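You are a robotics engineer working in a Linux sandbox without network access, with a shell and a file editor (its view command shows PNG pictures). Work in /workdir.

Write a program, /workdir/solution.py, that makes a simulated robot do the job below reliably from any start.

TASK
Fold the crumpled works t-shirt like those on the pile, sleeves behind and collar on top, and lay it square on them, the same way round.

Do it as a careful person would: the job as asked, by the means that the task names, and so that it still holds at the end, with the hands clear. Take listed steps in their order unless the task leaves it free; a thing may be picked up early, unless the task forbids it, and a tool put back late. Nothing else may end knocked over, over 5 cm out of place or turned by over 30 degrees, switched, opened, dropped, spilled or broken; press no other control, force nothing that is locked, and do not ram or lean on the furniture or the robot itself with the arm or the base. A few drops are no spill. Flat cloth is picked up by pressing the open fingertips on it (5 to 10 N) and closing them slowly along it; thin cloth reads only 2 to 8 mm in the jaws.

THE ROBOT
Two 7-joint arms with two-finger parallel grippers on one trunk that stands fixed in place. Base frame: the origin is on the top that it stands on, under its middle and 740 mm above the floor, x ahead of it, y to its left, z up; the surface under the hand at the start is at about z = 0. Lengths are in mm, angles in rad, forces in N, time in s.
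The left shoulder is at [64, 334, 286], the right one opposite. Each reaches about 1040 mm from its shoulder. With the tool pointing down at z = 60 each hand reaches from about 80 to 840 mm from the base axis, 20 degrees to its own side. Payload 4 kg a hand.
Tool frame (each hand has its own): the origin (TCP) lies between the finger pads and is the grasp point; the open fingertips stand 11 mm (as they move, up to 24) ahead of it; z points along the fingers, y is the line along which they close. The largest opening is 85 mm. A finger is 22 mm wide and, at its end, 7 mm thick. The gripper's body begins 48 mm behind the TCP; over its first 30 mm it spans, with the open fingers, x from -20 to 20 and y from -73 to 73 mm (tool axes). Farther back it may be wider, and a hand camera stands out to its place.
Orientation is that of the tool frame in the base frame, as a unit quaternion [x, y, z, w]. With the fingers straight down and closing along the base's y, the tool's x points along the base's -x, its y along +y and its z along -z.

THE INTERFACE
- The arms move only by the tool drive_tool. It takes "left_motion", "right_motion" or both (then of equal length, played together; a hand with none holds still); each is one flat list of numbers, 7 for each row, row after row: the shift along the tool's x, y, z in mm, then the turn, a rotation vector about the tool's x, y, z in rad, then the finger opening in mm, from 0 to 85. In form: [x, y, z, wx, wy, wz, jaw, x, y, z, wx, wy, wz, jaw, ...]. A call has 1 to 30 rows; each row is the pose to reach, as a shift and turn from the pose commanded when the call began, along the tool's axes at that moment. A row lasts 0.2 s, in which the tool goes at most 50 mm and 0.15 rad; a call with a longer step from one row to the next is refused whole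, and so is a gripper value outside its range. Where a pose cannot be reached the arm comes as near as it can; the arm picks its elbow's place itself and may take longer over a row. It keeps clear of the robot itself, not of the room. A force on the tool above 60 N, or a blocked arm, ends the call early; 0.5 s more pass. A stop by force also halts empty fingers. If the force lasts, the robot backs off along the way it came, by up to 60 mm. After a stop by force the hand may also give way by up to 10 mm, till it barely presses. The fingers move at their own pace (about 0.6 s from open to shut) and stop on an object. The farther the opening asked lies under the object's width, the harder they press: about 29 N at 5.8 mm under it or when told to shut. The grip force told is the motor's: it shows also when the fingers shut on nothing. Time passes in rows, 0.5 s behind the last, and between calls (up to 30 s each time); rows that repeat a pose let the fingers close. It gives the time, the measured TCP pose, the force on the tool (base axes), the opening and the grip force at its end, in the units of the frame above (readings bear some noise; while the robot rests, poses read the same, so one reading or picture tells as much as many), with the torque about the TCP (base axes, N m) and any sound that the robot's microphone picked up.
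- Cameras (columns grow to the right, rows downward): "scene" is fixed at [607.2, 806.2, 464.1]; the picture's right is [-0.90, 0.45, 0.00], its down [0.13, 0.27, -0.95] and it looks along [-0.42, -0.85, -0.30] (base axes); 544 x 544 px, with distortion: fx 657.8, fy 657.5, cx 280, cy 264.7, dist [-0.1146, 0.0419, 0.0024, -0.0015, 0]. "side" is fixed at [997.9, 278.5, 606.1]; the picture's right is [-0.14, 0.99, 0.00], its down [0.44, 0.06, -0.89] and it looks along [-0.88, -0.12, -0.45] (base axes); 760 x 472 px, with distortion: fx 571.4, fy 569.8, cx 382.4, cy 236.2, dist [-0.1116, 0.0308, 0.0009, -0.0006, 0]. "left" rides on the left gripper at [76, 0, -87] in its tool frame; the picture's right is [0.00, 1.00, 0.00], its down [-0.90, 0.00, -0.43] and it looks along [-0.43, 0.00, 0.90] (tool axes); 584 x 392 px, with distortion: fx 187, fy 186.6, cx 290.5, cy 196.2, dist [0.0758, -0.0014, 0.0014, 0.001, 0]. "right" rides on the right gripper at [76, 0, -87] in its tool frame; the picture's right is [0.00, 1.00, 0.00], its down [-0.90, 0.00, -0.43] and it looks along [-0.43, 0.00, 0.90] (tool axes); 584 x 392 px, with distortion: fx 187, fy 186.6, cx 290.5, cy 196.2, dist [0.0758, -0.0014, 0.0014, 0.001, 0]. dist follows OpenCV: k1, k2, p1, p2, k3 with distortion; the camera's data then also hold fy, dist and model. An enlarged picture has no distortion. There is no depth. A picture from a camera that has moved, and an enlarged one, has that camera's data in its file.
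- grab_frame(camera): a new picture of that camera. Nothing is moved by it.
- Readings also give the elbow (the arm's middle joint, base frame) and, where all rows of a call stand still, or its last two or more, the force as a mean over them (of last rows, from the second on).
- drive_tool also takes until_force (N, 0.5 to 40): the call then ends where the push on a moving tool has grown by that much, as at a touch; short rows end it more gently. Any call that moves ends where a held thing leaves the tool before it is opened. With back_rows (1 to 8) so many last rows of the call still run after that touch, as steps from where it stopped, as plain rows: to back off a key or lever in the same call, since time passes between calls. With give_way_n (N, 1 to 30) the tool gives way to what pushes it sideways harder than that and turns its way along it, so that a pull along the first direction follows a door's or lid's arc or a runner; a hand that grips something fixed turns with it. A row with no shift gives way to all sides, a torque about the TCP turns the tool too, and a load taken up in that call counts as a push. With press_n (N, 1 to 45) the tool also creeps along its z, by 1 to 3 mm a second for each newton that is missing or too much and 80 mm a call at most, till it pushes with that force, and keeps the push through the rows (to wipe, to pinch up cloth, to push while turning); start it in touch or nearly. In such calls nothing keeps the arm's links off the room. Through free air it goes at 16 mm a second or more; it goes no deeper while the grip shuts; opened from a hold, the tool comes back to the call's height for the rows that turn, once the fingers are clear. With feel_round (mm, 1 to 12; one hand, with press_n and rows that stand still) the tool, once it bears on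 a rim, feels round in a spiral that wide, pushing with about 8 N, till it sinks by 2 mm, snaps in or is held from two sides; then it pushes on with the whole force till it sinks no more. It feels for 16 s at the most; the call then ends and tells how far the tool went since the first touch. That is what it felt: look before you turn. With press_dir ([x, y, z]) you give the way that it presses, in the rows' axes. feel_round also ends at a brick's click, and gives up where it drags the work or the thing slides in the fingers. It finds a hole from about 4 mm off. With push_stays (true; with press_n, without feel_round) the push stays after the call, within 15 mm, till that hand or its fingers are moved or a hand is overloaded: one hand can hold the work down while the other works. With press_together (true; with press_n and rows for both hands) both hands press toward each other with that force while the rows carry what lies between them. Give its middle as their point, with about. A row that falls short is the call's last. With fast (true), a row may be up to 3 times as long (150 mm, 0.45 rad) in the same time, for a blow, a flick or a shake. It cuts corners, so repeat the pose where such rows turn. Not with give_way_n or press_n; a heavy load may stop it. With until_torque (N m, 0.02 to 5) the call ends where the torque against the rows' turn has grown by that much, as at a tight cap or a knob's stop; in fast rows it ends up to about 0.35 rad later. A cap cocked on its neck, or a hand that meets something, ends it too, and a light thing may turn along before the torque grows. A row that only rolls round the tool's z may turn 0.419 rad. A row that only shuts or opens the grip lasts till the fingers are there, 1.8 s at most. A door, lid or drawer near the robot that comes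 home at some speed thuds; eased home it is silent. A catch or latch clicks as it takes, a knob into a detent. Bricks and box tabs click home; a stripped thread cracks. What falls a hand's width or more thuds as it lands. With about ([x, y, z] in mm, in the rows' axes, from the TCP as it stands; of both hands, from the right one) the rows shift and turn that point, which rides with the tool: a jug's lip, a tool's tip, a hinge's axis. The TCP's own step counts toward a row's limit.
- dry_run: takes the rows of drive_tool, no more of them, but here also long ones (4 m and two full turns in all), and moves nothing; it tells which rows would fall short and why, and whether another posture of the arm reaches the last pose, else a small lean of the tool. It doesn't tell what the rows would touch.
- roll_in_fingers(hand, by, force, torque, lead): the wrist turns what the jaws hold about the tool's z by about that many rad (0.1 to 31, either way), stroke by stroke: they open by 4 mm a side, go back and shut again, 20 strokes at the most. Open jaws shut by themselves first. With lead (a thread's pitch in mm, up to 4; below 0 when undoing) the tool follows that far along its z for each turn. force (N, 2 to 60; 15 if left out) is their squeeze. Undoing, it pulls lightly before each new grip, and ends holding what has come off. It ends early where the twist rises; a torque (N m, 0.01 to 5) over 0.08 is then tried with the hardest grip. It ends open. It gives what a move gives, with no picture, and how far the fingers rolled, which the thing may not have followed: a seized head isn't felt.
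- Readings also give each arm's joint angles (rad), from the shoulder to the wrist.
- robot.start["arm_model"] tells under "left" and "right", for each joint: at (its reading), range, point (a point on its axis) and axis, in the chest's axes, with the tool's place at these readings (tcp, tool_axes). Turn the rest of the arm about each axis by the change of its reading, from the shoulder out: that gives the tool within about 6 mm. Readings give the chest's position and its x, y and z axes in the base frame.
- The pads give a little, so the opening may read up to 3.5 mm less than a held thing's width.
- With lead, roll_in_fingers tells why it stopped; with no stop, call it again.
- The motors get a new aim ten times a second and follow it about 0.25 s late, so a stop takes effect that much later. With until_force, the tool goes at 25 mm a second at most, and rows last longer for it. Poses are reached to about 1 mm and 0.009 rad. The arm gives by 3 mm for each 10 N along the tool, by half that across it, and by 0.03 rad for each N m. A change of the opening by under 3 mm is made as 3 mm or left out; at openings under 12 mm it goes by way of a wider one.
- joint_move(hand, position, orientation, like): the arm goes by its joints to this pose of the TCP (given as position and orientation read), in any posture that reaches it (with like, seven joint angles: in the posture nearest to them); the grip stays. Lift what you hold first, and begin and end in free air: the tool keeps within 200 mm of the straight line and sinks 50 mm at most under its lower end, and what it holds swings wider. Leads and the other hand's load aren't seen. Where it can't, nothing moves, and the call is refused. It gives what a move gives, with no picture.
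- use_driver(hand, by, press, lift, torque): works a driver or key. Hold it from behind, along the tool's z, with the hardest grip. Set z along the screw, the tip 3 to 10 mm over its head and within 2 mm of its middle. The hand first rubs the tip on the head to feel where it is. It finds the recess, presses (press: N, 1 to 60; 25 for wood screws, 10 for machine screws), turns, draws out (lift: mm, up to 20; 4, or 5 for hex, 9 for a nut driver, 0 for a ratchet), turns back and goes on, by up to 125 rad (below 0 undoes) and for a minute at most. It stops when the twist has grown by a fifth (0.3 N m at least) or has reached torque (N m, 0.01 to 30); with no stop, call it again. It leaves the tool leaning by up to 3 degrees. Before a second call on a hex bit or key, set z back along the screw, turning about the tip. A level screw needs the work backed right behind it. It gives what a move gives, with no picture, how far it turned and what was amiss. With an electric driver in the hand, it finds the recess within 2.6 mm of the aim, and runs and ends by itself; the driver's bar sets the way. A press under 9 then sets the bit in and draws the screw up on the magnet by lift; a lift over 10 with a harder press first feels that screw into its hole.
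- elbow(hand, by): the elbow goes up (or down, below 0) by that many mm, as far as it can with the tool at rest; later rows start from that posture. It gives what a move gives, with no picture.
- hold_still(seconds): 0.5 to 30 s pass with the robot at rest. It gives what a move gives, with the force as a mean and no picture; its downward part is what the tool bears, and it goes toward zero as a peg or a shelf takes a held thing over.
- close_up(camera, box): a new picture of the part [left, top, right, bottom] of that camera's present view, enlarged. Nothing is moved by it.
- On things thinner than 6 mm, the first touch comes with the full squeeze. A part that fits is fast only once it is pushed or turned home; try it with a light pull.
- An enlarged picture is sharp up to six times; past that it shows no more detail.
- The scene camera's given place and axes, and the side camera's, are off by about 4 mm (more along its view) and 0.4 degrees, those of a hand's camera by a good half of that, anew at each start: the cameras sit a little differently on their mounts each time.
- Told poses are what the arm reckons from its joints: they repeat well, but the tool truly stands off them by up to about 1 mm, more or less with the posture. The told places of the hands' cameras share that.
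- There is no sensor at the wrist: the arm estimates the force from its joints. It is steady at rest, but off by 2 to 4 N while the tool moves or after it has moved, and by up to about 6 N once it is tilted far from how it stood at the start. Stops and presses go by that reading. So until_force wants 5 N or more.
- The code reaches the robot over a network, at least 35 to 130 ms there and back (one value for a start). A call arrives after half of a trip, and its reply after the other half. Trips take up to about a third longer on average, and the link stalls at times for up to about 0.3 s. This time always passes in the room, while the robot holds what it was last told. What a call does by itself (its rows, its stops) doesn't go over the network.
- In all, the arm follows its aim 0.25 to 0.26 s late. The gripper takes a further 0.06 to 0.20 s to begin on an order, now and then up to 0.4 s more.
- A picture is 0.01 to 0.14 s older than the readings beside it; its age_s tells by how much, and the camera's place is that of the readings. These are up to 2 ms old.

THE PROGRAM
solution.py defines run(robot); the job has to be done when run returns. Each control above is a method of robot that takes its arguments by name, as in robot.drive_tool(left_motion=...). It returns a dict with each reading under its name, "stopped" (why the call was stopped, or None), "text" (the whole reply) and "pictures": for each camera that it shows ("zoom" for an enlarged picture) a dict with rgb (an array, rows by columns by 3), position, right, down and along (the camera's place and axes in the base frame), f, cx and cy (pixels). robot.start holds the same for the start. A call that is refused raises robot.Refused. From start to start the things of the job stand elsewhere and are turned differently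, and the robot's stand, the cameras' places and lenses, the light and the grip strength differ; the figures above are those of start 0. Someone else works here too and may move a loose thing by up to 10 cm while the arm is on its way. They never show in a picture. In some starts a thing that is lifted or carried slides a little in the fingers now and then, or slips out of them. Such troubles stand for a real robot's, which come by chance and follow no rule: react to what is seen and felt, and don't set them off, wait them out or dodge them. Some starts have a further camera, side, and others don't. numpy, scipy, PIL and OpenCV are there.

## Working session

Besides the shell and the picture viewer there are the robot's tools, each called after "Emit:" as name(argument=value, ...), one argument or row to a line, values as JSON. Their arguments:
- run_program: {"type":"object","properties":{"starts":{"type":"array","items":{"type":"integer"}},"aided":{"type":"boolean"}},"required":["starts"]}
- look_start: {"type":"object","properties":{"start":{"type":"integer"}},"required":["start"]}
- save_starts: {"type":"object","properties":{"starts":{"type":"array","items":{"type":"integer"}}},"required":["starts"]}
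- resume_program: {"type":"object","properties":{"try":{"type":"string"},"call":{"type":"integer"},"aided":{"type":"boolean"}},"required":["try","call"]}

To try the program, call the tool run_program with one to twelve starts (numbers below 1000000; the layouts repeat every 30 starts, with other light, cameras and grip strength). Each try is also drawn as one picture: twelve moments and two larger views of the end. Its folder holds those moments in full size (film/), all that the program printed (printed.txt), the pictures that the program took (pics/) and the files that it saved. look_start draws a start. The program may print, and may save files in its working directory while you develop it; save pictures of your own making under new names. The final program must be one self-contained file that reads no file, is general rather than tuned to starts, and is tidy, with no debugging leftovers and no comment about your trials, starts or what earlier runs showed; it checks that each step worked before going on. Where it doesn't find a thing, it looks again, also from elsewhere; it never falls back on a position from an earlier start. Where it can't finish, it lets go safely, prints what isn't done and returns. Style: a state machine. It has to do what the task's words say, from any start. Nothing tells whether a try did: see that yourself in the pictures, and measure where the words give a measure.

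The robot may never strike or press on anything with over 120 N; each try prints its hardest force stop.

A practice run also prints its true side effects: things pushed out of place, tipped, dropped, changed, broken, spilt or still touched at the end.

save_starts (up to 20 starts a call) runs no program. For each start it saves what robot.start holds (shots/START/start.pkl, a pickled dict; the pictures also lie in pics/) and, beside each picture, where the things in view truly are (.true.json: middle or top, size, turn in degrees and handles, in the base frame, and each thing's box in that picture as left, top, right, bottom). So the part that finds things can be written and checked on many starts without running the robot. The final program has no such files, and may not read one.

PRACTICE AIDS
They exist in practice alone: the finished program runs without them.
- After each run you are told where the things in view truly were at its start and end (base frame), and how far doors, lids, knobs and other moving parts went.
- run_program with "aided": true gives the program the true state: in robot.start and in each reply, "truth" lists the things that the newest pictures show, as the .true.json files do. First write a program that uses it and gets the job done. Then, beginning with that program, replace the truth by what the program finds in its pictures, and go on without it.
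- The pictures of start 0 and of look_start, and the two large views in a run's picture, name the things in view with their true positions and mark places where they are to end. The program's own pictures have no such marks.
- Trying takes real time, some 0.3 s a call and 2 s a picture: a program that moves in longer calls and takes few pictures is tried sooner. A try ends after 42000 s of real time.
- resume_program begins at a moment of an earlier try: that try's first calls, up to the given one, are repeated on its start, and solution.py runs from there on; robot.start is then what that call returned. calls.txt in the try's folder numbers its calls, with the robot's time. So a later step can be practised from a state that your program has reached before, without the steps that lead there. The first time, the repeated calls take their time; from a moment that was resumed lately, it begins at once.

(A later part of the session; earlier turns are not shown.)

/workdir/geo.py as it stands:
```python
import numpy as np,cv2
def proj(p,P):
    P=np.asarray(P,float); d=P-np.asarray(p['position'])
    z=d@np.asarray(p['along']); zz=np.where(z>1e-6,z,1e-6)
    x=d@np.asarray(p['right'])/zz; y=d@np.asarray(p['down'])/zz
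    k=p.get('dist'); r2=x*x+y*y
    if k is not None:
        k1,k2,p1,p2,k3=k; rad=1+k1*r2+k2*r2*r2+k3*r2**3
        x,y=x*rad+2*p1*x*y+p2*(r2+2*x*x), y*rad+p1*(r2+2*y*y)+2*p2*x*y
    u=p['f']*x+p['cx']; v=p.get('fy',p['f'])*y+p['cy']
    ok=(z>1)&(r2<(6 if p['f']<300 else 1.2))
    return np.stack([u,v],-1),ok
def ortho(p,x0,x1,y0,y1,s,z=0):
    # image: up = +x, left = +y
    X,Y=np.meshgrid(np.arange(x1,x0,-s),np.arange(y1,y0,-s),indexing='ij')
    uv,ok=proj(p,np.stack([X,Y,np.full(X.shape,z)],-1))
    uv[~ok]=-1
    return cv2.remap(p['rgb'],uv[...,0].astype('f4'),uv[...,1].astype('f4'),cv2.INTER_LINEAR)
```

```bash
cd /workdir && cat sim/mock.py; grep -v ' pic ' /tmp/m1.txt | cut -c1-220 | head -50
```

```text
import sys,os,time,pickle,copy,numpy as np,cv2
H=os.path.dirname(os.path.abspath(__file__)); sys.path[:0]=[H,H+'/..',H+'/../src']
from scipy.spatial.transform import Rotation as Rot
from cloth import *
from base0 import Arm
from geo import proj
A=np.array; Z=A([0,0,1.])
PILE={0:(600,426,45),1:(671,497,45),2:(565,391,45),7:(530,356,45),9:(565,320,45),10:(127,-576,-90),14:(177,-626,-90),16:(426,-459,-45),20:(-356,530,135),23:(459,285,45),26:(494,249,45),29:(123,626,90)}
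for k,l in {0:(3,17),1:(4,5,6,19,22),2:(21,),7:(8,11,12,13,15,18,24,27),14:(25,28)}.items():
    for i in l: PILE[i]=PILE[k]
def tipoff(j): return 24-13*(j/85)**2.2
def segd(a,b,c,d):
    e1,e2,q=b-a,d-c,a-c; aa,bb,cc,dd,ee=(e1*e1).sum(-1)+1e-9,(e1*e2).sum(-1),(e2*e2).sum(-1)+1e-9,(e1*q).sum(-1),(e2*q).sum(-1)
    u=np.clip((bb*ee-cc*dd)/(aa*cc-bb*bb+1e-6),0,1); w=np.clip((bb*u+ee)/cc,0,1); u=np.clip((bb*w-dd)/aa,0,1)
    return np.linalg.norm(q+u[...,None]*e1-w[...,None]*e2,axis=-1)
MAST=[(A([0,0,0.]),A([0,0,60.]),47),(A([-90,0,105.]),A([75,0,105.]),24),(A([-10,0,110.]),A([-185,0,740.]),17),(A([-185,0,740.]),A([-170,0,950.]),17)]
def tube(a,b,r,n=8):
    d=b-a+1e-3; L=np.linalg.norm(d); d/=L; u=np.cross(d,[.3,.5,.8]); u/=np.linalg.norm(u); w=np.cross(d,u); t=np.arange(n)*2*np.pi/n; ring=np.outer(np.cos(t),u)+np.outer(np.sin(t),w)
    rs=[(-.9*r,0.),(-.6*r,.75*r)]+[(x,r) for x in np.linspace(0,L,int(L/40)+2)]+[(L+.6*r,.75*r),(L+.9*r,0.)]
    V=np.vstack([a+d*x+ring*q for x,q in rs]); i=np.arange(n); j=(i+1)%n
    return V,np.vstack([np.c_[i,j,j+n]+k*n for k in range(len(rs)-1)]+[np.c_[i,j+n,i+n]+k*n for k in range(len(rs)-1)])
def crossings(c):
    from scipy.spatial import cKDTree
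    x=c.x[:,:3].astype(float); P=cKDTree(x[c.E].mean(1)).sparse_distance_matrix(cKDTree(x[c.T].mean(1)),40,output_type='ndarray'); E,T=c.E[P['i']],c.T[P['j']]
    ok=~(E[:,:,None]==T[:,None,:]).any((1,2)); E,T=E[ok],T[ok]; o=x[E[:,0]]; d=x[E[:,1]]-o; e1=x[T[:,1]]-x[T[:,0]]; e2=x[T[:,2]]-x[T[:,0]]; h=np.cross(d,e2); f=1/((e1*h).sum(1)+1e-12); w=o-x[T[:,0]]
    u=f*(w*h).sum(1); q=np.cross(w,e1); v=f*(d*q).sum(1); t=f*(e2*q).sum(1); return int(((u>0)&(v>0)&(u+v<1)&(t>0)&(t<1)).sum())
def heap(seed,kw):
    f=f'{H}/heap_{seed}_{int(sum(np.ravel(np.hstack([np.ravel(v) for v in kw.get("G",GEO).values()]))**2))}_{kw.get("sp",24)}.npy'
    if os.path.exists(f): return np.load(f)
    c=Cloth(**kw); rs=np.random.RandomState(seed); box=A([mkbox((0,0,-50),0,(3000,3000,50),.9)]); c.x[:,2]+=5
    i=c.corners[3]; c.x[:,:2]-=c.x[i,:2]; c.im[i]=0
    for k in range(1050):
        c.v[i,:3]=[0,0,400] if k<250 else [0,0,0] if k<400 else [200*np.cos(k/20+seed),200*np.sin(k/20+seed),-250] if k<740 else np.clip((A([260,0,120 if k<820 else 4])+c.x[:,:3].mean(0)*[1,1,0]-c.x[i,:3])*5,-250,250)
        if k>950: c.im[i]=1
        if 250<k<400: c.v*=np.float32(.95)
        c.advance(box,None)
        if k%100==0: print(k,crossings(c),end='; ')
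    x=c.x.copy(); x[:,:2]-=x[:,:2].mean(0); np.save(f,x); return x
class Refused(Exception): pass
class Mock:
    Refused=Refused
    def __init__(s,start,seed=0,out='/tmp/mock',aided=False,kw={}):
        import sheet; os.chdir(H+'/..'); d=sheet.load(start%30); s.out=out; os.makedirs(out,exist_ok=True); s.aided=aided; s.rs=np.random.RandomState(seed+start)
        s.arm={h:Arm(d['arm_model'][h],A(d['chest position'])) for h in('left','right')}; s.q={h:a.q0.copy() for h,a in s.arm.items()}; s.qa=copy.deepcopy(s.q)
        s.cmd={h:a.fk(a.q0)[:2] for h,a in s.arm.items()}; s.jaw={h:85. for h in s.arm}; s.jc=dict(s.jaw); s.held={h:None for h in s.arm}; s.F={h:np.zeros(3) for h in s.arm}
        x,y,a=PILE[start%30]; s.o=A([x,y,0.]); s.a=np.radians(a); s.U=A([np.cos(s.a),np.sin(s.a),0]); s.V=np.cross(Z,s.U); s.pile=s.o.copy(); s.pa=s.a+np.radians(1)
        s.c=Cloth(**kw); t=[t for t in sheet.truth(start%30) if t['name']=='works t-shirt'][0]; x=heap(seed,kw)
        x[:,:3]=Rot.from_euler('z',np.angle(complex(*(A(t['own_corners'][3])-t['centre'])[:2])/complex(*x[s.c.corners[3],:2]))).apply(x[:,:3])+[*t['centre'][:2],0]; s.c.x[:]=x
        s.t=0.; s.cams={k:{a:b for a,b in p.items() if a!='rgb'} for k,p in d['pictures'].items()}; s.rays={}; s.warn={}; s.film=[]; s.n=0; s.prev=None; s.pen={h:0. for h in s.arm}; s.calm=100; s.armed={h:True for h in s.arm}
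        s.slip=None
        s.start=s.reply(); s.start['arm_model']=d['arm_model']; s.start['pictures']={k:s.picture(k) for k in s.cams}; s.cpu=time.process_time(); os.chdir(out)
    def caps(s):
        out=list(MAST)
        for h,a in s.arm.items():
            p,R,P,_=a.fk(s.qa[h]); T=lambda *v:p+R@A(v,float); j=s.jaw[h]/2
            out+=[(P[0]*[1,1,0],P[1],46),(P[1],P[3],48),(P[3],P[5],42),(P[5],T(0,0,-95),42),(T(0,-j*.5-25,-62),T(0,j*.5+25,-62),19),(T(30,0,-105),T(76,0,-97),19),(T(-52,-30,-150),T(-52,30,-150),20),
                  (T(0,j+9,-45),T(0,j+5,tipoff(2*j)-8),8),(T(0,-j-9,-45),T(0,-j-5,tipoff(2*j)-8),8)]
        return [A(x,float) for x in zip(*out)]
    def support(s,p):
        q=p-s.pile; U=A([np.cos(s.pa),np.sin(s.pa),0])
        if abs(q@U)<139 and abs(q@np.cross(Z,U))<179: return 37.
        q=p-s.o; return 0. if -1125<q@s.U<475 and -227<q@s.V<523 else -740.
    def note(s,k,v):
        if v<0 and (k not in s.warn or v<s.warn[k]-10): s.warn[k]=v; print(f'!! t={s.t:.1f} {k} {v:.0f}')
    def tick(s):
        c=s.c; s.t+=.01; pose={}
        for h,a in s.arm.items():
            s.qa[h]=s.qa[h]+(s.q[h]-s.qa[h])*.07; p,R=pose[h]=a.fk(s.qa[h])[:2]; j0=s.jaw[h]
            s.jaw[h]=j=j0+np.clip(max(s.jc[h],3.+min(len(s.held[h][0])*.3,8) if s.held[h] else 0)-j0,-1.4,1.4)
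            if s.jc[h]<10 and j<j0 and s.held[h] is None and s.armed[h]:
                s.armed[h]=False; L=(c.x[:,:3]-p)@R; tip=tipoff(j)+7; ins=lambda L,w:(abs(L[:,0])<w)&(abs(L[:,1])<j/2+4)&(L[:,2]>-30)&(L[:,2]<tip)
                ids=set(np.nonzero(ins(L,14))[0])
                for w in([1/3]*3,[.5,.5,0],[0,.5,.5],[.5,0,.5]):
                    for t in c.T[ins(np.einsum('k,ikj->ij',A(w),L[c.T]),8)]:
                        if not ids&set(t): ids.add(t[np.argmin(abs(L[t,0])+.3*abs(L[t,1])+np.maximum(L[t,2]-tip,0))])
                ids=A([i for i in ids if c.im[i]>0],int)
                if len(ids): s.held[h]=(ids,L[ids],j); c.im[ids]=0
            if s.jc[h]>=10: s.armed[h]=True
            if s.held[h] and s.jc[h]>=10 and j>s.held[h][2]*0+14 and j>j0: c.im[s.held[h][0]]=1; s.held[h]=None
            if s.held[h]:
                ids,L,js=s.held[h]; k=max(j/js,.3); L=L*[1,k,1]; L[:,2]-=(1-k)*np.maximum(min(js/2,25)-abs(L[:,1])/k,0)*.7*(L[:,2]>8)
                w=p+L@R.T; w[:,2]=np.maximum(w[:,2],np.minimum(c.x[ids,2],s.support(p)+1.3)); c.v[ids,:3]=(w-c.x[ids,:3])*100
            tips=[p+R@A([x,y*(j/2+3),tipoff(j)]) for x in(-11,11) for y in(-1,1)]; lo=min(tips,key=lambda t:t[2]); sup=s.support(lo)
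            if sup>0 and lo[2]<28:
                U=A([np.cos(s.pa),np.sin(s.pa),0]); V=np.cross(Z,U); q=lo-s.pile; du,dv=139-abs(q@U),179-abs(q@V); s.pile-=U*np.sign(q@U)*du if du<dv else V*np.sign(q@V)*dv; sup=0
            s.pen[h]=max(0,sup+2-lo[2]); s.F[h]=s.F[h]*.8+.2*(Z*s.pen[h]*3.3+(c.force[s.held[h][0]].sum(0) if s.held[h] and hasattr(c,'force') else 0))
        a,b,r=s.caps(); vel=(a+b)*50-s.prev if s.prev is not None else 0*a; s.prev=(a+b)*50
        if round(s.t*100)%10==0:
            for k,h in((4,'left'),(13,'right')):
                i=np.arange(k+1,k+9); o=np.r_[0:4,(13 if k==4 else 4):(22 if k==4 else 13)]; D=segd(a[i,None],b[i,None],a[o],b[o])-r[i,None]-r[o]
                s.note(h+' vs robot',D.min()); s.note(h+' vs own base',(segd(a[i[2:]],b[i[2:]],a[k],b[k])-r[i[2:]]-r[k]).min())
                pts=np.vstack([a[i]+(b[i]-a[i])*t for t in np.linspace(0,1,5)]); rr=np.tile(r[i],5); v=(pts-s.o)@s.V; u=(pts-s.o)@s.U
                s.note(h+' vs panel',np.where((u>-1160)&(u<510),np.maximum(abs(v-520)-25,pts[:,2]-460)-rr,9).min())
                s.note(h+' vs table',min(p[2]-q-s.support(p) for p,q in zip(pts,rr) if q>10)); s.note(h+' tip force',12-s.pen[h])
        near=(np.linalg.norm(vel,axis=1)>2)&((np.minimum(a,b)-r[:,None]-20<c.x[:,:3].max(0))&(np.maximum(a,b)+r[:,None]+20>c.x[:,:3].min(0))).all(1)
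        moving=np.abs(c.v).max()>15 or (near.any() and (segd(c.x[::3,None,:3],c.x[::3,None,:3],a[near],b[near])-r[near]).min()<35)
        s.calm=0 if moving else s.calm+1
        if s.calm<30:
            box=A([mkbox(s.o-325*s.U+148*s.V-20*Z,s.a,(800,375,20),.4),mkbox(s.pile+10*Z,s.pa,(139,179,27),.6),mkbox(s.o-325*s.U+543*s.V+230*Z,s.a,(800,20,230),.3),mkbox((0,0,-790),0,(3000,3000,50),.5)])
            m=r>10; c.advance(box,(a[m],b[m],vel[m],r[m]))
        if s.t>=getattr(s,'f0',0)+len(s.film)*.5: s.film.append((c.x[:,:3].copy(),a,b,r,s.pile.copy(),s.t))
    def wait(s,t):
        for _ in range(int(round(t*100))): s.tick()
    def enter(s): s.wait(min(30,time.process_time()-s.cpu)+.1)
    def leave(s,d): s.cpu=time.process_time(); return d
    def truth(s):
        x=s.c.x[:,:3].astype(float); return [dict(name='works t-shirt',centre=x.mean(0).round().tolist(),own_corners=x[s.c.corners].round().tolist(),neck=x[s.c.neck].round().tolist(),top_z=x[:,2].max(),lies_open=0),
            dict(name='folded works t-shirt',centre=[*s.pile[:2].round().tolist(),29.],yaw=round(np.degrees(s.pa)))]
    def reply(s,stopped=None,text=''):
        d={'stopped':stopped,'text':text,'time':round(s.t,1),'pictures':{},'chest position':[0,0,285.9]}
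        for h,a in s.arm.items():
            p,R,P,_=a.fk(s.qa[h]); d.update({h+'_position':(p+Z*s.pen[h]).round(1).tolist(),h+'_orientation':Rot.from_matrix(R).as_quat().round(3).tolist(),h+'_ft_force':(s.F[h]+s.rs.normal(0,.7,3)).round(1).tolist(),h+'_width':round(s.jaw[h],1),h+'_grasp_force':0,h+'_joint angles':s.qa[h].round(3).tolist(),h+'_elbow':P[3].round().tolist()})
        if s.aided: d['truth']=s.truth()
        return d
    def solve(s,h,p,R,q,up=False):
        a=s.arm[h]; q,_=a.ik(p,R,q,up=up,n=40 if up else 12); t,Rr=a.fk(q)[:2]; return q,max(np.linalg.norm(t-p),Rot.from_matrix(R@Rr.T).magnitude()*100)
    def drive_tool(s,left_motion=None,right_motion=None,until_force=None,press_n=None,fast=False,**kw):
        M={h:A(m,float).reshape(-1,7) for h,m in(('left',left_motion),('right',right_motion)) if m is not None}; k=3 if fast else 1
        if len({len(m) for m in M.values()})>1: raise Refused('unequal')
        for m in M.values():
            r=Rot.from_rotvec(np.vstack([np.zeros(3),m[:,3:6]]))
            if len(m)>30 or np.linalg.norm(np.diff(np.vstack([np.zeros(3),m[:,:3]]),axis=0),axis=1).max()>50*k or (r[:-1].inv()*r[1:]).magnitude().max()>.15*k or m[:,6].min()<0 or m[:,6].max()>85: raise Refused('step too long')
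        s.enter(); base=dict(s.cmd); stop=None; text=''; F0={h:s.F[h].copy() for h in M}; creep={h:0. for h in M}
        for i in range(len(next(iter(M.values())))):
            q0=dict(s.q); q1={}; dur=.2; short=False
            for h,m in M.items():
                p0,R0=base[h]; p,R=p0+R0@m[i,:3],R0@Rot.from_rotvec(m[i,3:6]).as_matrix(); dist=np.linalg.norm(p+R[:,2]*creep[h]-s.cmd[h][0])
                if press_n: creep[h]+=np.clip((press_n-s.F[h][2])/3.3,-8,4)
                p=p+R[:,2]*creep[h]; q1[h],e=s.solve(h,p,R,s.q[h])
                if e>6: short=True; text=f'{h} falls short by {e:.0f} in row {i}'; print('!! t=%.1f'%s.t,text,q1[h].round(2)); p,R=s.arm[h].fk(q1[h])[:2]
                if dist<.5 and abs(m[i,6]-s.jc[h])>3: dur=max(dur,.4+abs(m[i,6]-s.jaw[h])/140)
                s.cmd[h]=(p,R); s.jc[h]=m[i,6]; dur=max(dur,np.abs(q1[h]-q0[h]).max()/(1.2*k),dist/25 if until_force else 0)
            n=int(round(dur*100))
            for t in range(n):
                for h in M: s.q[h]=q0[h]+(q1[h]-q0[h])*(t+1)/n
                s.tick()
                if any(np.linalg.norm(s.F[h]-F0[h])>(until_force or 60) for h in M): stop='force'; break
            if stop:
                for h in M: s.q[h]=s.qa[h].copy(); s.cmd[h]=s.arm[h].fk(s.q[h])[:2]
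            if stop or short: break
        s.wait(.5); return s.leave(s.reply(stop,text))
    def joint_move(s,hand,position,orientation,like=None):
        s.enter(); R=Rot.from_quat(orientation).as_matrix(); q,e=s.solve(hand,A(position,float),R,s.q[hand] if like is None else like,True)
        if e>4: s.cpu=time.process_time(); raise Refused('no way')
        q0=s.q[hand]; n=int(max(1,np.abs(q-q0).max()/.9)*100)
        for t in range(n): s.q[hand]=q0+(q-q0)*(t+1)/n; s.tick()
        s.cmd[hand]=(A(position,float),R); s.wait(.5); return s.leave(s.reply())
    def elbow(s,hand,by):
        s.enter(); p,R=s.cmd[hand]; a=s.arm[hand]
        for k in range(8):
            q0=s.q[hand]; q1,_=a.ik(p,R,q0,up=True,n=16); q1,_=a.ik(p,R,q1,up=False,n=8)
            for t in range(20): s.q[hand]=q0+(q1-q0)*(t+1)/20; s.tick()
        s.wait(.5); return s.leave(s.reply())
    def mark(s,name):
        s.marks=getattr(s,'marks',[])+[(name,s.t)]
        d={k:v for k,v in s.__dict__.items() if k not in('rays','film','start','job','prepare','saved')}; j=s.job
        d['J']=dict(home=j.home and (j.home.site.origin,j.home.site.angle),pile=j.pile and (j.pile.site.origin,j.pile.site.angle),station=j.station and (j.station.site.origin,j.station.site.angle),
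            holding=list(j.body.holding),jaw=dict(j.body.jaw),bench=j.bench and (j.bench.front,j.bench.back),rest={k:v for k,v in j.__dict__.items() if isinstance(v,(str,int,float))},state=name)
        c=s.cpu; t=time.process_time(); pickle.dump(d,open(f'{s.out}/s{len(s.marks):02d}_{name}.pkl','wb')); s.cpu+=time.process_time()-t
    def prepare(s,job,G):
        s.job=job
        for kv in os.environ.get('SET','').split(';'):
            if kv: exec(kv,G,dict(job=job,m=s))
        if os.environ.get('FROM'):
            d=s.saved; J=d.pop('J'); out=s.out; s.__dict__.update(d); s.out=out; s.film=[]; s.f0=s.t; s.warn={}
            for k in('home','pile','station'): setattr(job,k,G['Pile'](G['Site'](*J[k])))
            job.bench=G['Bench'].__new__(G['Bench']); job.bench.site=job.home.site; job.bench.front,job.bench.back=J['bench']; job.__dict__.update(J['rest'])
            job.body.holding=J['holding']; job.body.jaw=J['jaw']; job.body.reading=s.reply(); job.survey=getattr(job,J['state']); s.cpu=time.process_time()
    def hold_still(s,seconds): s.enter(); s.wait(seconds); return s.leave(s.reply())
    def camera(s,k):
        p=dict(s.cams[k])
        if k in s.arm:
            t,R=s.arm[k].fk(s.qa[k])[:2]; p.update(position=t+R@[76,0,-87],right=R[:,1],down=R@[-.9023,0,-.431],along=R@[-.431,0,.9023])
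        return p
    def draw(s,p,W,Hh,state=None):
        key=(W,Hh,p['f'],p['cx'],p['cy'])
        if key not in s.rays:
            uv=np.stack(np.meshgrid(np.arange(W),np.arange(Hh)),-1).reshape(-1,1,2).astype('f4'); K=A([[p['f'],0,p['cx']],[0,p.get('fy',p['f']),p['cy']],[0,0,1]])
            r=cv2.undistortPointsIter(uv,K,A(p.get('dist',np.zeros(5)),float),None,None,(3,40,1e-6)).reshape(Hh,W,2)
            if len(s.rays)>8: s.rays={}
            s.rays[key]=r
        r=s.rays[key]; D=(r[...,:1]*p['right']+r[...,1:]*p['down']+p['along']).astype('f4'); o=A(p['position']); im=np.zeros((Hh,W,3),'f4')+[200,200,195]; dep=np.full((Hh,W),1e5)
        def plane(n,d,test,col):
            t=(d-o@n)/(D@n+1e-9); P=o+D*t[...,None]-s.o; m=(t>0)&(t<dep)&test(P@s.U,P@s.V,P[...,2]); dep[m]=t[m]; im[m]=col
        plane(Z,-740,lambda u,v,z:abs(u)<6000,(88,125,108)); plane(Z,0,lambda u,v,z:(u>-1125)&(u<475)&(v>-227)&(v<523),(165,155,128))
        plane(s.V,s.o@s.V+523,lambda u,v,z:(u>-1125)&(u<475)&(z>0)&(z<460),(155,165,160)); plane(s.V,s.o@s.V+521,lambda u,v,z:(u>-560)&(u<-90)&(z>370)&(z<440),(45,75,150))
        x,a,b,rr,pile=state[:5] if state else (s.c.x[:,:3],*s.caps(),s.pile); c=s.c; Vs=[x]; Ts=[c.T]; col=[np.tile([58,85,145],(len(c.T),1))]; n=len(x)
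        for i in range(len(a)):
            V,T=tube(a[i],b[i],rr[i]*(.85 if i>3 and (i-4)%9>2 else 1)); Vs.append(V); Ts.append(T+n); n+=len(V); col.append(np.tile((50,52,68) if i<4 else (205,205,205) if (i-4)%9<3 else (40,40,40),(len(T),1)))
        U=A([np.cos(s.pa),np.sin(s.pa),0]); Vv=np.cross(Z,U); gu,gv=np.meshgrid(np.r_[-139,np.linspace(-139,139,21),139],np.r_[-1,np.linspace(-1,1,15),1]); top=np.where(abs(gu)>70,179-(abs(gu)-70)*.5,179-15*np.sqrt(np.maximum(0,1-(gu/70)**2)))
        gv=np.where(gv>0,gv*top,gv*179); gz=np.zeros(gu.shape); gz[1:-1,1:-1]=37; V=(pile+gu[...,None]*U+gv[...,None]*Vv+gz[...,None]*Z).reshape(-1,3); i=(np.arange(16)[:,None]*23+np.arange(22)).ravel()
        T=np.vstack([np.c_[i,i+1,i+24],np.c_[i,i+24,i+23]]); Vs.append(V); Ts.append(T+n); col.append(np.tile([58,85,145],(len(T),1)))
        V=np.vstack(Vs); T=np.vstack(Ts); col=np.vstack(col); uv,ok=proj(p,V); z=(V-o)@p['along']; zb,tid,bc=render(np.c_[uv,np.where(ok&(z>12),1/np.maximum(z,1),-1)],T,W,Hh)
        m=(tid>=0)&(zb*dep>1); t=tid[m]; N=np.cross(V[T[:,1]]-V[T[:,0]],V[T[:,2]]-V[T[:,0]]); N/=np.linalg.norm(N,axis=1)[:,None]+1e-9; face=((o-V[T[:,0]])*N).sum(1)>0; N[~face]*=-1
        cc=col[t].astype(float); w=bc[m]; tc=np.minimum(t,len(c.T)-1); q=(c.uv[c.T[tc],:2]*w[...,None]).sum(1); front=(t<len(c.T))&(c.panel[tc]==0)&face[t]
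        isp=t>=len(T)-len(Ts[-1]); P=(V[T[t]]*w[...,None]).sum(1)-pile; q[isp]=np.c_[P@U,P@Vv-179][isp]
        lg=(abs(np.hypot(q[:,0]+62,q[:,1]+200)-28)<6)|((abs(q[:,0]-37)<60)&(abs(q[:,1]+188)<9)&(q[:,0]%10<6)); cc[lg&(front|isp)]=(200,205,220)
        cc[(front|isp)&(abs(q[:,0]-30)<52)&(abs(q[:,1]+220)<5)]=(185,135,100)
        im[m]=cc*(.72+.38*N[t]@A([.25,.15,.95]))[:,None]
        return (cv2.GaussianBlur(im.astype('f4'),(0,0),.7)+s.rs.normal(0,2,im.shape)).clip(0,255).astype('u1')
    def picture(s,k,box=None):
        p=s.camera(k); W,Hh={'scene':(544,544),'side':(760,472)}.get(k,(584,392))
        if box is not None:
            l,t,r,b=box; g=min(W/(r-l),Hh/(b-t)); Hh-=1; p.update(f=p['f']*g,cx=W/2+(p['cx']-(l+r)/2)*g,cy=Hh/2+(p['cy']-(t+b)/2)*g)
            for x in('fy','dist','model'): p.pop(x)
        p['rgb']=s.draw(p,W,Hh); s.n+=1; cv2.imwrite(f'{s.out}/p{s.n:03d}_{k}.png',p['rgb'][...,::-1]); return p
    def grab_frame(s,camera):
        s.enter(); d={'stopped':None,'text':'','pictures':{camera:s.picture(camera)}}
        if s.aided: d['truth']=s.truth()
        return s.leave(d)
    def close_up(s,camera,box): s.enter(); return s.leave({'stopped':None,'text':'','pictures':{'zoom':s.picture(camera,box)}})
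    def sheet(s,name,t0=0,t1=1e9,n=24,eye=(1500,-250,1150),at=(300,0,330),f=330,size=(300,300),cols=6):
        fr=[x for x in s.film if t0<=x[5]<=t1]; fr=[fr[int(round(i))] for i in np.linspace(0,len(fr)-1,n)]; al=A(at,float)-eye; al/=np.linalg.norm(al); r=np.cross(al,Z); r/=np.linalg.norm(r)
        p=dict(position=A(eye,float),along=al,right=r,down=np.cross(al,r),f=f*size[0]/300,cx=size[0]/2,cy=size[1]/2)
        ims=[cv2.putText(s.draw(p,*size,x),f'{x[5]:.0f}',(3,14),0,.5,(255,0,0)) for x in fr]
        cv2.imwrite(name,np.vstack([np.hstack(ims[i:i+cols]) for i in range(0,n,cols)])[...,::-1])
if __name__=='__main__':
    import runpy,traceback,shutil
    prog=os.path.abspath(sys.argv[1]); st=int(sys.argv[2]); seed=int(sys.argv[3]); out=f'/tmp/mock/{st}_{seed}'+os.environ.get('TAG',''); saved=pickle.load(open(os.environ['FROM'],'rb')) if os.environ.get('FROM') else None; shutil.rmtree(out,ignore_errors=True)
    m=Mock(st,seed,out,aided='aided' in sys.argv); m.saved=saved; t0=time.time(); run=runpy.run_path(prog)['run']; m.cpu=time.process_time()
    try: run(m)
    except Exception: traceback.print_exc()
    m.wait(1.); print(f'end t={m.t:.0f} real={time.time()-t0:.0f}'); m.sheet(out+'/film.png'); m.rays={}; m.job=m.saved=None; pickle.dump(m.__dict__,open(out+'/m.pkl','wb'))
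0 0; 100 0; 200 0; 300 0; 400 0; 500 0; 600 0; 700 0; 800 0; 900 0; 1000 0; == survey t=0.0 sleeve_hand=None picks=0 holding=[] pile=None
   #1 drive 5  t=1.6 real=0 | l [397, 483, 499] w85.0 F[0, 0, -2] q[0.1, 0.1, 0.6, 1.1, -0.1, 1.9, -2.6] | r [375, 19, 499] w85.0 F[1, 1, 0] q[0.8, 0.3, 0.0, 0.8, -0.0, 1.9, 2.3]
   #4 joint 0 {'hand': 'left'} t=5.4 real=1 | l [414, 221, 540] w85.0 F[0, 0, 1] q[0.3, -0.0, 0.0, 1.1, -0.0, 1.8, 0.0]
   #6 joint 0 {'hand': 'left'} t=7.1 real=2 | l [385, 506, 540] w85.0 F[0, 2, 1] q[-0.5, -0.0, 0.0, 1.1, -0.0, 1.8, 0.0]
   #8 joint 0 {'hand': 'right'} t=10.3 real=2 | r [414, -220, 540] w85.0 F[0, -1, 1] q[0.3, -0.0, -0.0, 1.1, -0.0, 1.8, 0.0]
   #10 joint 0 {'hand': 'right'} t=12.0 real=3 | r [385, -506, 540] w85.0 F[-1, 0, 0] q[-0.5, -0.0, 0.0, 1.1, -0.0, 1.8, 0.0]
   #12 drive 6  t=14.1 real=3 | l [607, 465, 420] w85.0 F[-1, 0, 0] q[-0.3, 0.6, -0.1, 0.6, 0.0, 1.8, -0.6]
  refit(View, True) -> Pile([671.5  497.07],45.9,279x360,38)
   #14 drive 12  t=17.4 real=4 | l [317, 510, 519] w85.0 F[0, 0, -1] q[-0.8, -0.1, -0.2, 1.2, -0.0, 1.9, 1.4]
   #16 drive 12  t=20.5 real=4 | l [314, 490, 520] w85.0 F[0, 1, 1] q[-0.9, -0.1, -0.2, 1.2, -0.0, 1.9, -0.2]
   #18 drive 17  t=24.7 real=5 | l [672, 498, 101] w0.0 F[0, -1, 0] q[-0.5, 1.0, -0.5, 1.0, 0.4, 1.3, 0.8]
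   #19 drive 5 {'until_force': 6} t=28.0 real=5 | l [671, 497, 39] w0.0 F[-1, 0, 9] q[-0.5, 1.1, -0.5, 1.0, 0.5, 1.2, 0.8]
      STOP force
   #20 drive 6  t=29.8 real=5 | l [672, 497, 296] w85.0 F[0, 0, 0] q[-0.4, 0.8, -0.5, 0.6, 0.4, 1.7, 0.9]
   #21 drive 12  t=32.8 real=5 | l [607, 467, 421] w85.0 F[0, 0, -1] q[-0.3, 0.6, -0.3, 0.6, 0.2, 1.9, -0.6]
  refit(View, False) -> Pile([671.16 496.01],45.9,278x359,39)
   #23 joint 0 {'hand': 'left'} t=34.7 real=6 | l [427, 464, 330] w85.0 F[0, 1, 1] q[-0.4, 0.2, -0.0, 1.5, 0.0, 1.5, 0.0]
   #24 joint 0 {'hand': 'right'} t=36.3 real=6 | r [426, -464, 331] w85.0 F[1, 0, 0] q[-0.4, 0.2, 0.0, 1.5, -0.0, 1.5, 0.0]
== pick_up t=36.3 sleeve_hand=right picks=0 holding=[] pile=Pile([671.16 496.01],45.9,278x359,39)
  best_spot(<lambda>) -> [420. 140.   0.]
   #25 drive 20  t=40.9 real=7 | l [426, 464, 330] w85.0 F[-1, -1, 0] q[-0.4, 0.2, 0.0, 1.5, -0.0, 1.5, 0.0] | r [407, 84, 439] w85.0 F[1, -1, 0] q[0.6, 0.6, -0.7, 0.6, 0.4, 1.9, 1.3]
  outmost(<5121>, [0.96 0.3  0.  ]) -> ([579.51 109.14   0.  ], [-1.   -0.08  0.  ])
  outmost(<5121>, [0.45 0.89 0.  ]) -> ([415.23 333.92   0.  ], [-0.67 -0.74  0.  ])
   #30 drive 10  t=44.0 real=8 | r [424, 352, 270] w85.0 F[0, 1, 1] q[1.0, 0.9, -0.4, 0.6, 0.4, 1.3, -0.1]
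  outmost(<10159>, [0.45 0.89 0.  ]) -> ([411.69 334.56   0.  ], [-0.53 -0.85  0.  ])
   #32 drive 7  t=46.1 real=10 | r [401, 318, 10] w45.0 F[0, -1, 2] q[1.0, 1.3, -0.4, 0.4, 0.4, 1.4, -0.2]
   #33 drive 6 {'press_n': 7} t=47.9 real=13 | r [401, 319, -1] w45.0 F[0, 0, 8] q[1.0, 1.4, -0.4, 0.4, 0.4, 1.4, -0.2]
   #34 drive 3 {'press_n': 7} t=50.0 real=19 | r [401, 319, 2] w7.2 F[0, 0, 6] q[1.0, 1.4, -0.4, 0.4, 0.4, 1.4, -0.2]
  pinch({right: [401.08 317.61   0.     1.01   0.     0.     0.  ]}, 45) -> True
  pinch_tip(right, [415.23 333.92   0.  ], [0.45 0.89 0.  ]) -> [411.69 334.56   0.  ]
== take_lowest t=50.0 sleeve_hand=right picks=0 holding=['right'] pile=Pile([671.16 496.01],45.9,278x359,39)
  best_spot(<lambda>) -> [320.  90.   0.]
   #35 drive 20  t=54.7 real=29 | l [426, 464, 330] w85.0 F[0, 0, -2] q[-0.4, 0.2, 0.0, 1.5, -0.0, 1.5, 0.0] | r [320, 279, 808] w7.2 F[0, 0, -2] q[1.0, 0.3, -0.4, 0.6, 0.2, 1.0, -1.2]
   #36 drive 14  t=58.1 real=35 | l [796, 626, 2] w85.0 F[1, 0, 1] q[-0.4, 1.3, 0.1, 0.4, -0.1, 1.2, -0.4]
   #37 drive 10  t=60.7 real=40 | l [645, 470, 0] w85.0 F[0, 1, 0] q[-0.2, 1.0, 0.1, 1.2, -0.1, 0.9, -0.5]
   #38 drive 6  t=62.5 real=44 | l [670, 494, 200] w85.0 F[0, 0, 0] q[-0.2, 0.9, 0.1, 0.8, -0.1, 1.5, -0.5]
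   #39 drive 7  t=64.5 real=47 | l [522, 342, 420] w85.0 F[0, -1, 0] q[0.0, 0.4, 0.1, 0.9, -0.0, 1.8, -0.7]
  refit(View, False) -> Pile([540.71 362.1 ],45.9,278x359,39)
  push_pile(Site) -> True
   #41 drive 4  t=66.2 real=51 | l [426, 463, 331] w85.0 F[0, 0, 0] q[-0.3, 0.2, 0.1, 1.5, -0.0, 1.5, 0.0]
   #42 drive 13  t=69.4 real=58 | r [320, -229, 500] w7.2 F[0, -1, 0] q[0.2, -0.1, -0.1, 1.3, -0.0, 1.9, -0.3]
   #43 drive 9  t=72.0 real=63 | l [320, 110, 270] w85.0 F[-1, 1, -1] q[0.4, 0.1, -0.3, 1.8, 0.0, 1.2, -2.3]
  outmost(<903>, [0. 1. 0.]) -> ([ 298.82 -108.94    0.  ], [ 0.42 -0.91  0.  ])
   #45 drive 5  t=73.7 real=67 | l [299, -89, 270] w85.0 F[0, 1, 1] q[0.8, 0.5, -0.4, 1.3, 0.2, 1.4, -2.8]
  outmost(<5271>, [0. 1. 0.]) -> ([ 301.78 -111.58    0.  ], [ 0.37 -0.93  0.  ])
   #47 drive 7  t=75.9 real=72 | l [309, -131, 10] w45.0 F[0, 0, 0] q[0.9, 0.9, -0.3, 1.6, 0.3, 0.8, -2.9]
   #48 drive 6 {'press_n': 7} t=77.7 real=75 | l [309, -131, -1] w45.0 F[0, -1, 5] q[0.9, 0.9, -0.3, 1.6, 0.3, 0.8, -2.9]
   #49 drive 3 {'press_n': 7} t=79.8 real=80 | l [309, -131, 2] w4.2 F[0, 1, 7] q[0.9, 0.9, -0.3, 1.6, 0.3, 0.8, -2.9]
  pinch({left: [ 309.13 -130.18    0.      1.53    0.      0.      0.  ]}, 45) -> True
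  pinch_tip(left, [320.  90.   0.], [0. 1. 0.]) -> [ 301.78 -111.58    0.  ]
```

```bash
cd /workdir && grep -v '^   #' /tmp/m1.txt | cut -c1-200 | sed -n 18,100p; pgrep -af mock
```

```text
  pinch({left: [ 309.13 -130.18    0.      1.53    0.      0.      0.  ]}, 45) -> True
  pinch_tip(left, [320.  90.   0.], [0. 1. 0.]) -> [ 301.78 -111.58    0.  ]
== take_lowest t=81.1 sleeve_hand=right picks=1 holding=['left'] pile=Pile([540.71 362.1 ],45.9,278x359,39)
  best_spot(<lambda>) -> [260.  90.   0.]
  outmost(<11820>, [-0. -1. -0.]) -> ([234.14  34.71   0.  ], [-0.08  1.    0.  ])
  pinch({right: [232.56  54.65   0.    -1.45   0.     0.     0.  ]}, 45) -> True
  pinch_tip(right, [260.  90.   0.], [-0. -1. -0.]) -> [234.14  34.71   0.  ]
== take_sleeve t=98.9 sleeve_hand=right picks=2 holding=['left', 'right'] pile=Pile([540.71 362.1 ],45.9,278x359,39)
  best_spot(<lambda>) -> [400. 100.   0.]
  outmost(<4055>, [1. 0. 0.]) -> ([425.43  60.14   0.  ], [-0.91 -0.4   0.  ])
  outmost(<4055>, [0.82 0.57 0.  ]) -> ([423.5   65.88   0.  ], [-0.84 -0.55  0.  ])
  outmost(<13197>, [0.82 0.57 0.  ]) -> ([400.49  38.12   0.  ], [-0.75 -0.67  0.  ])
  pinch({left: [385.58  24.79   0.     0.73   0.     0.     0.  ]}, 45) -> True
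  pinch_tip(left, [423.5   65.88   0.  ], [0.82 0.57 0.  ]) -> [400.49  38.12   0.  ]
== spread t=118.8 sleeve_hand=right picks=2 holding=['right', 'left'] pile=Pile([540.71 362.1 ],45.9,278x359,39)
  stretch(760.0) -> 759.8
Set back: the hands do not hold both sleeves
== recover t=128.2 sleeve_hand=right picks=2 holding=['right', 'left'] pile=Pile([540.71 362.1 ],45.9,278x359,39)
== take_lowest t=130.3 sleeve_hand=right picks=1 holding=['right'] pile=Pile([540.71 362.1 ],45.9,278x359,39)
  best_spot(<lambda>) -> [320.  90.   0.]
  outmost(<8386>, [0. 1. 0.]) -> ([388.56  23.19   0.  ], [ 0.34 -0.94  0.  ])
  pinch({left: [395.45   4.41   0.     1.83   0.     0.     0.  ]}, 45) -> True
  pinch_tip(left, [320.  90.   0.], [0. 1. 0.]) -> [388.56  23.19   0.  ]
== take_lowest t=149.0 sleeve_hand=right picks=2 holding=['left'] pile=Pile([540.71 362.1 ],45.9,278x359,39)
  best_spot(<lambda>) -> [260.  90.   0.]
!! t=156.1 left falls short by 9 in row 5 [-0.23 -0.21 -0.18  0.91 -0.69  2.01 -0.4 ]
!! t=156.9 left falls short by 9 in row 0 [-0.19 -0.24 -0.07  0.99 -0.63  2.01 -0.27]
  outmost(<7263>, [-0. -1. -0.]) -> ([322.9 182.9   0. ], [0.23 0.97 0.  ])
  pinch({right: [327.5  202.36   0.    -1.49   0.     0.     0.  ]}, 45) -> True
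  pinch_tip(right, [260.  90.   0.], [-0. -1. -0.]) -> [322.9 182.9   0. ]
== take_lowest t=170.1 sleeve_hand=right picks=3 holding=['right'] pile=Pile([540.71 362.1 ],45.9,278x359,39)
  best_spot(<lambda>) -> [320.  90.   0.]
  outmost(<5347>, [0. 1. 0.]) -> ([282.    -6.89   0.  ], [ 0.01 -1.    0.  ])
  pinch({left: [282.18 -26.89   0.     1.58   0.     0.     0.  ]}, 45) -> True
  pinch_tip(left, [320.  90.   0.], [0. 1. 0.]) -> [282.    -6.89   0.  ]
== take_lowest t=188.9 sleeve_hand=right picks=4 holding=['left'] pile=Pile([540.71 362.1 ],45.9,278x359,39)
  best_spot(<lambda>) -> [260.  90.   0.]
  outmost(<5924>, [-0. -1. -0.]) -> ([253.42 191.17   0.  ], [-0.27  0.96  0.  ])
  pinch({right: [248.06 210.44   0.    -1.3    0.     0.     0.  ]}, 45) -> True
  pinch_tip(right, [260.  90.   0.], [-0. -1. -0.]) -> [253.42 191.17   0.  ]
== take_lowest t=208.3 sleeve_hand=right picks=5 holding=['right'] pile=Pile([540.71 362.1 ],45.9,278x359,39)
  best_spot(<lambda>) -> [320.  90.   0.]
  outmost(<4894>, [0. 1. 0.]) -> ([290.43 -24.68   0.  ], [ 0.08 -1.    0.  ])
  pinch({left: [291.98 -44.62   0.     1.58   0.     0.     0.  ]}, 45) -> True
  pinch_tip(left, [320.  90.   0.], [0. 1. 0.]) -> [290.43 -24.68   0.  ]
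== take_lowest t=226.9 sleeve_hand=right picks=6 holding=['left'] pile=Pile([540.71 362.1 ],45.9,278x359,39)
  best_spot(<lambda>) -> [260.  90.   0.]
  outmost(<9215>, [-0. -1. -0.]) -> ([261.27 156.58   0.  ], [-0.09  1.    0.  ])
  pinch({right: [259.56 176.51   0.    -1.4    0.     0.     0.  ]}, 45) -> True
  pinch_tip(right, [260.  90.   0.], [-0. -1. -0.]) -> [261.27 156.58   0.  ]
== take_lowest t=246.5 sleeve_hand=right picks=7 holding=['right'] pile=Pile([540.71 362.1 ],45.9,278x359,39)
  best_spot(<lambda>) -> [320.  90.   0.]
  outmost(<4001>, [0. 1. 0.]) -> ([285.05 -24.37   0.  ], [-0.01 -1.    0.  ])
  pinch({left: [284.94 -44.37   0.     1.57   0.     0.     0.  ]}, 45) -> True
  pinch_tip(left, [320.  90.   0.], [0. 1. 0.]) -> [285.05 -24.37   0.  ]
== take_lowest t=265.3 sleeve_hand=right picks=8 holding=['left'] pile=Pile([540.71 362.1 ],45.9,278x359,39)
  best_spot(<lambda>) -> [260.  90.   0.]
  outmost(<5518>, [-0. -1. -0.]) -> ([176.64 179.09   0.  ], [0.21 0.98 0.  ])
  pinch({right: [180.83 198.65   0.    -1.25   0.     0.     0.  ]}, 45) -> True
  pinch_tip(right, [260.  90.   0.], [-0. -1. -0.]) -> [176.64 179.09   0.  ]
== take_lowest t=284.9 sleeve_hand=right picks=9 holding=['right'] pile=Pile([540.71 362.1 ],45.9,278x359,39)
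  best_spot(<lambda>) -> [320.  90.   0.]
```

View /tmp/mock/1_1/film.png

```text
The path /tmp/mock/1_1/film.png does not exist. Please provide a valid path.
```

```bash
cd /workdir && grep -n "force" sim/cloth.py | head; cat sim/cloth.py | sed -n 1,60p
```

```text
209:        s.force=s.re[:,:3]*(s.m/s.dt**2/nsub/1000); s.stat=(nvt,nee,s.nc)
228:        if k%150==149 or k==40: print(k,c.stat,round(time.time()-t,1),c.x[c.corners,2].round(),c.force[i].round(2),np.abs(c.v).mean()); ims.append(quick(c,0,.3 if k>100 else 1.5))
import numpy as np, textwrap, cv2
from scipy.spatial import Delaunay
from jit import C
def ind(t,n): return textwrap.indent(textwrap.dedent(t),' '*n)
VT='''
p=x[i0]; A=x[i1]; e1=x[i2]-A; e2=x[i3]-A; q=p-A
a=dot(e1,e1); b=dot(e1,e2); c=dot(e2,e2); d=dot(e1,q); e=dot(e2,q); den=1./(a*c-b*b+1e-3)
u=(c*d-b*e)*den; w=(a*e-b*d)*den
u=max(u,0.); w=max(w,0.); den=1./max(u+w,1.); u=u*den; w=w*den
D=q-u*e1-w*e2; d2=dot(D,D); W=vec(1.,u+w-1.,-u,-w)
'''
EE='''
A=x[i0]; e1=x[i1]-A; p=x[i2]; e2=x[i3]-p; q=A-p
a=dot(e1,e1); b=dot(e1,e2); c=dot(e2,e2); d=dot(e1,q); e=dot(e2,q)
u=min(max((b*e-c*d)/(a*c-b*b+1e-2),0.),1.); w=min(max((b*u+e)/c,0.),1.); u=min(max((b*w-d)/a,0.),1.)
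D=q+u*e1-w*e2; d2=dot(D,D); W=vec(1.-u,u,w-1.,-w)
'''
broad_ee=C('''
def f(x:F,lo:F,hi:F,key:S,keyh:S,E:I,n:i,out:I,cap:i,v:F,P:S):
    m=0; h=P[0]; T=P[1]
    for i in range(n):
        l=lo[i]; H=hi[i]; kh=keyh[i]; i0=E[2*i]; i1=E[2*i+1]
        for j in range(i+1,n):
            if key[j]>kh: break
            if (anygt(lo[j],H)|anygt(l,hi[j]))!=0: continue
            i2=E[2*j]; i3=E[2*j+1]
            if i0==i2 or i0==i3 or i1==i2 or i1==i3: continue
'''+ind(EE,12)+'''
            rv=lane(W,0)*v[i0]+lane(W,1)*v[i1]+lane(W,2)*v[i2]+lane(W,3)*v[i3]; r=h+T*sqrt(dot(rv,rv))
            if d2<r*r and m<cap:
                out[4*m]=i0; out[4*m+1]=i1; out[4*m+2]=i2; out[4*m+3]=i3; m+=1
    return m
''')
broad_vt=C('''
def f(x:F,lo:F,hi:F,first:I,last:I,Tr:I,n:i,xs:F,order:I,out:I,cap:i,v:F,P:S):
    m=0; h=P[0]; T=P[1]
    for i in range(n):
        l=lo[i]; H=hi[i]; i1=Tr[3*i]; i2=Tr[3*i+1]; i3=Tr[3*i+2]
        for j in range(first[i],last[i]):
            if (anygt(xs[j],H)|anygt(l,xs[j]))!=0: continue
            i0=order[j]
            if i0==i1 or i0==i2 or i0==i3: continue
'''+ind(VT,12)+'''
            rv=lane(W,0)*v[i0]+lane(W,1)*v[i1]+lane(W,2)*v[i2]+lane(W,3)*v[i3]; r=h+T*sqrt(dot(rv,rv))
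            if d2<r*r and m<cap:
                out[4*m]=i0; out[4*m+1]=i1; out[4*m+2]=i2; out[4*m+3]=i3; m+=1
    return m
''')
def narrow(K,L,n): return f'''
            for j in range({n}):
                i0={L}[4*j]; i1={L}[4*j+1]; i2={L}[4*j+2]; i3={L}[4*j+3]
'''+ind(K,16)+'''
                if d2<hm*hm and d2>1e-4 and nc<39000:
                    ww=vec(im[i0],im[i1],im[i2],im[i3])*W; s=dot(ww,W)
                    if s>0.1:
                        ci[4*nc]=i0; ci[4*nc+1]=i1; ci[4*nc+2]=i2; ci[4*nc+3]=i3
                        cd[3*nc]=D/sqrt(d2); cd[3*nc+1]=W; cd[3*nc+2]=ww/s; nc+=1
'''
FRIC='''
dp=p-x0[i]-ov; dp=dp-N*dot(dp,N); p=p+N*pen-dp*min(1.,mu*pen/(sqrt(dot(dp,dp))+1e-9))
```

```bash
cd /workdir && sed -n 60,229p sim/cloth.py | cut -c1-260 | grep -n "def \|class " ; sed -n '/def advance/,/^def render/p' sim/cloth.py | cut -c1-300 | head -50
```

```text
4:def f(x:F,x0:F,v:F,im:S,nv:i,nrm:F,E:I,rest:S,ne:i,Bi:I,Bk:F,nb:i,vt:I,nvt:i,ee:I,nee:i,ci:I,cd:F,P:S,nsub:i,box:F,nbox:i,cap:F,capi:I,ncap:i,re:F):
58:def f(V:F,T:I,n:i,W:i,H:i,zb:S,tid:I,bc:F):
75:def pad(a): return np.ascontiguousarray(np.c_[np.clip(a,-1e9,1e9),np.zeros(len(a))],'f4')
77:def pattern(G,sp):
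78:    def seg(a,b): a,b=np.array(a,float),np.array(b,float); n=max(1,round(np.linalg.norm(b-a)/sp)); return [a+(b-a)*i/n for i in range(n)]
105:class Cloth:
106:    def __init__(s,G=GEO,sp=24,bend=12.,h=3.0,mu=.6,seam=.1,stiff=150.,mass=.18):
126:    def __getstate__(s): return {k:v for k,v in s.__dict__.items() if k not in('vt','ee','ci','cd')}
127:    def __setstate__(s,d): s.__dict__.update(d); s.vt=np.zeros(4*100000,'i4'); s.ee=np.zeros(4*200000,'i4'); s.ci=np.zeros(4*40000,'i4'); s.cd=np.zeros((3*40000,4),'f4')
128:    def normals(s):
131:    def advance(s,box,caps,nsub=20):
151:def mkbox(c,yaw,half,mu,vel=(0,0,0)): return np.array([[*c,0],[np.cos(yaw),np.sin(yaw),0,0],[*half,0],[mu]*4,[*vel,0]],'f4')
152:def render(V,T,W,H):
155:def quick(c,az=0,el=0,size=400,span=1100,ctr=None):
    def advance(s,box,caps,nsub=20):
        """box: rows of 5 vec4; caps: (A,B,vel,r) arrays"""
        x=s.x; T=nsub*s.dt; P=np.array([s.h+3.5,T*1.2],'f4'); ax=int(np.argmax(x.var(0)))
        if s.k%3==0 or not hasattr(s,'nrm'): s.nrm=pad(s.normals())
        s.k+=1; dv=(s.v-s.v.mean(0))*np.float32(T); xl=x+np.minimum(dv,0); xh=x+np.maximum(dv,0); m=np.float32(P[0]/2)
        lo=np.minimum(xl[s.E[:,0]],xl[s.E[:,1]])-m; hi=np.maximum(xh[s.E[:,0]],xh[s.E[:,1]])+m; o=np.argsort(lo[:,ax]); lo=lo[o]; hi=hi[o]
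        nee=broad_ee(x,lo,hi,lo[:,ax].copy(),hi[:,ax].copy(),s.E[o],len(o),s.ee,200000,s.v,P)
        m=np.float32(P[0]+np.percentile(np.abs(dv).max(1),95)); a,b,c=s.T.T
        lo=np.minimum(np.minimum(xl[a],xl[b]),xl[c])-m; hi=np.maximum(np.maximum(xh[a],xh[b]),xh[c])+m; o=np.argsort(x[:,ax]).astype('i4'); xs=x[o]; k=xs[:,ax].copy()
        nvt=broad_vt(x,lo,hi,np.searchsorted(k,lo[:,ax]).astype('i4'),np.searchsorted(k,hi[:,ax]).astype('i4'),s.T,len(s.T),xs,o,s.vt,100000,s.v,P)
        cap=np.zeros((4,4),'f4'); capi=np.zeros((0,2),'i4')
        if caps is not None:
            A,B,V,r=caps; ok=((np.minimum(A,B)-r[:,None]-15<x[:,:3].max(0))&(np.maximum(A,B)+r[:,None]+15>x[:,:3].min(0))).all(1)
            if ok.any():
                A,B,V,r=[t[ok].astype('f4') for t in(A,B,V,r)]; e=B-A; D=x[:,None,:3]-A; t=np.clip(np.einsum('ijk,jk->ij',D,e)/((e*e).sum(1)+1e-6),0,1)
                D-=t[...,None]*e; capi=np.ascontiguousarray(np.argwhere(np.einsum('ijk,ijk->ij',D,D)<(r+12)**2),'i4')
                cap=np.ascontiguousarray(np.stack([pad(A),pad(e),pad(V),np.repeat(r[:,None],4,1)],1),'f4')
        s.re[:]=0
        s.nc=step(x,s.x0,s.v,s.im,s.n,s.nrm,s.E,s.rest,len(s.E),s.Bi,s.Bk,len(s.Bi),s.vt,nvt,s.ee,nee,s.ci,s.cd,s.P,nsub,box,len(box),cap,capi,len(capi),s.re)
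        s.force=s.re[:,:3]*(s.m/s.dt**2/nsub/1000); s.stat=(nvt,nee,s.nc)
def mkbox(c,yaw,half,mu,vel=(0,0,0)): return np.array([[*c,0],[np.cos(yaw),np.sin(yaw),0,0],[*half,0],[mu]*4,[*vel,0]],'f4')
def render(V,T,W,H):
```

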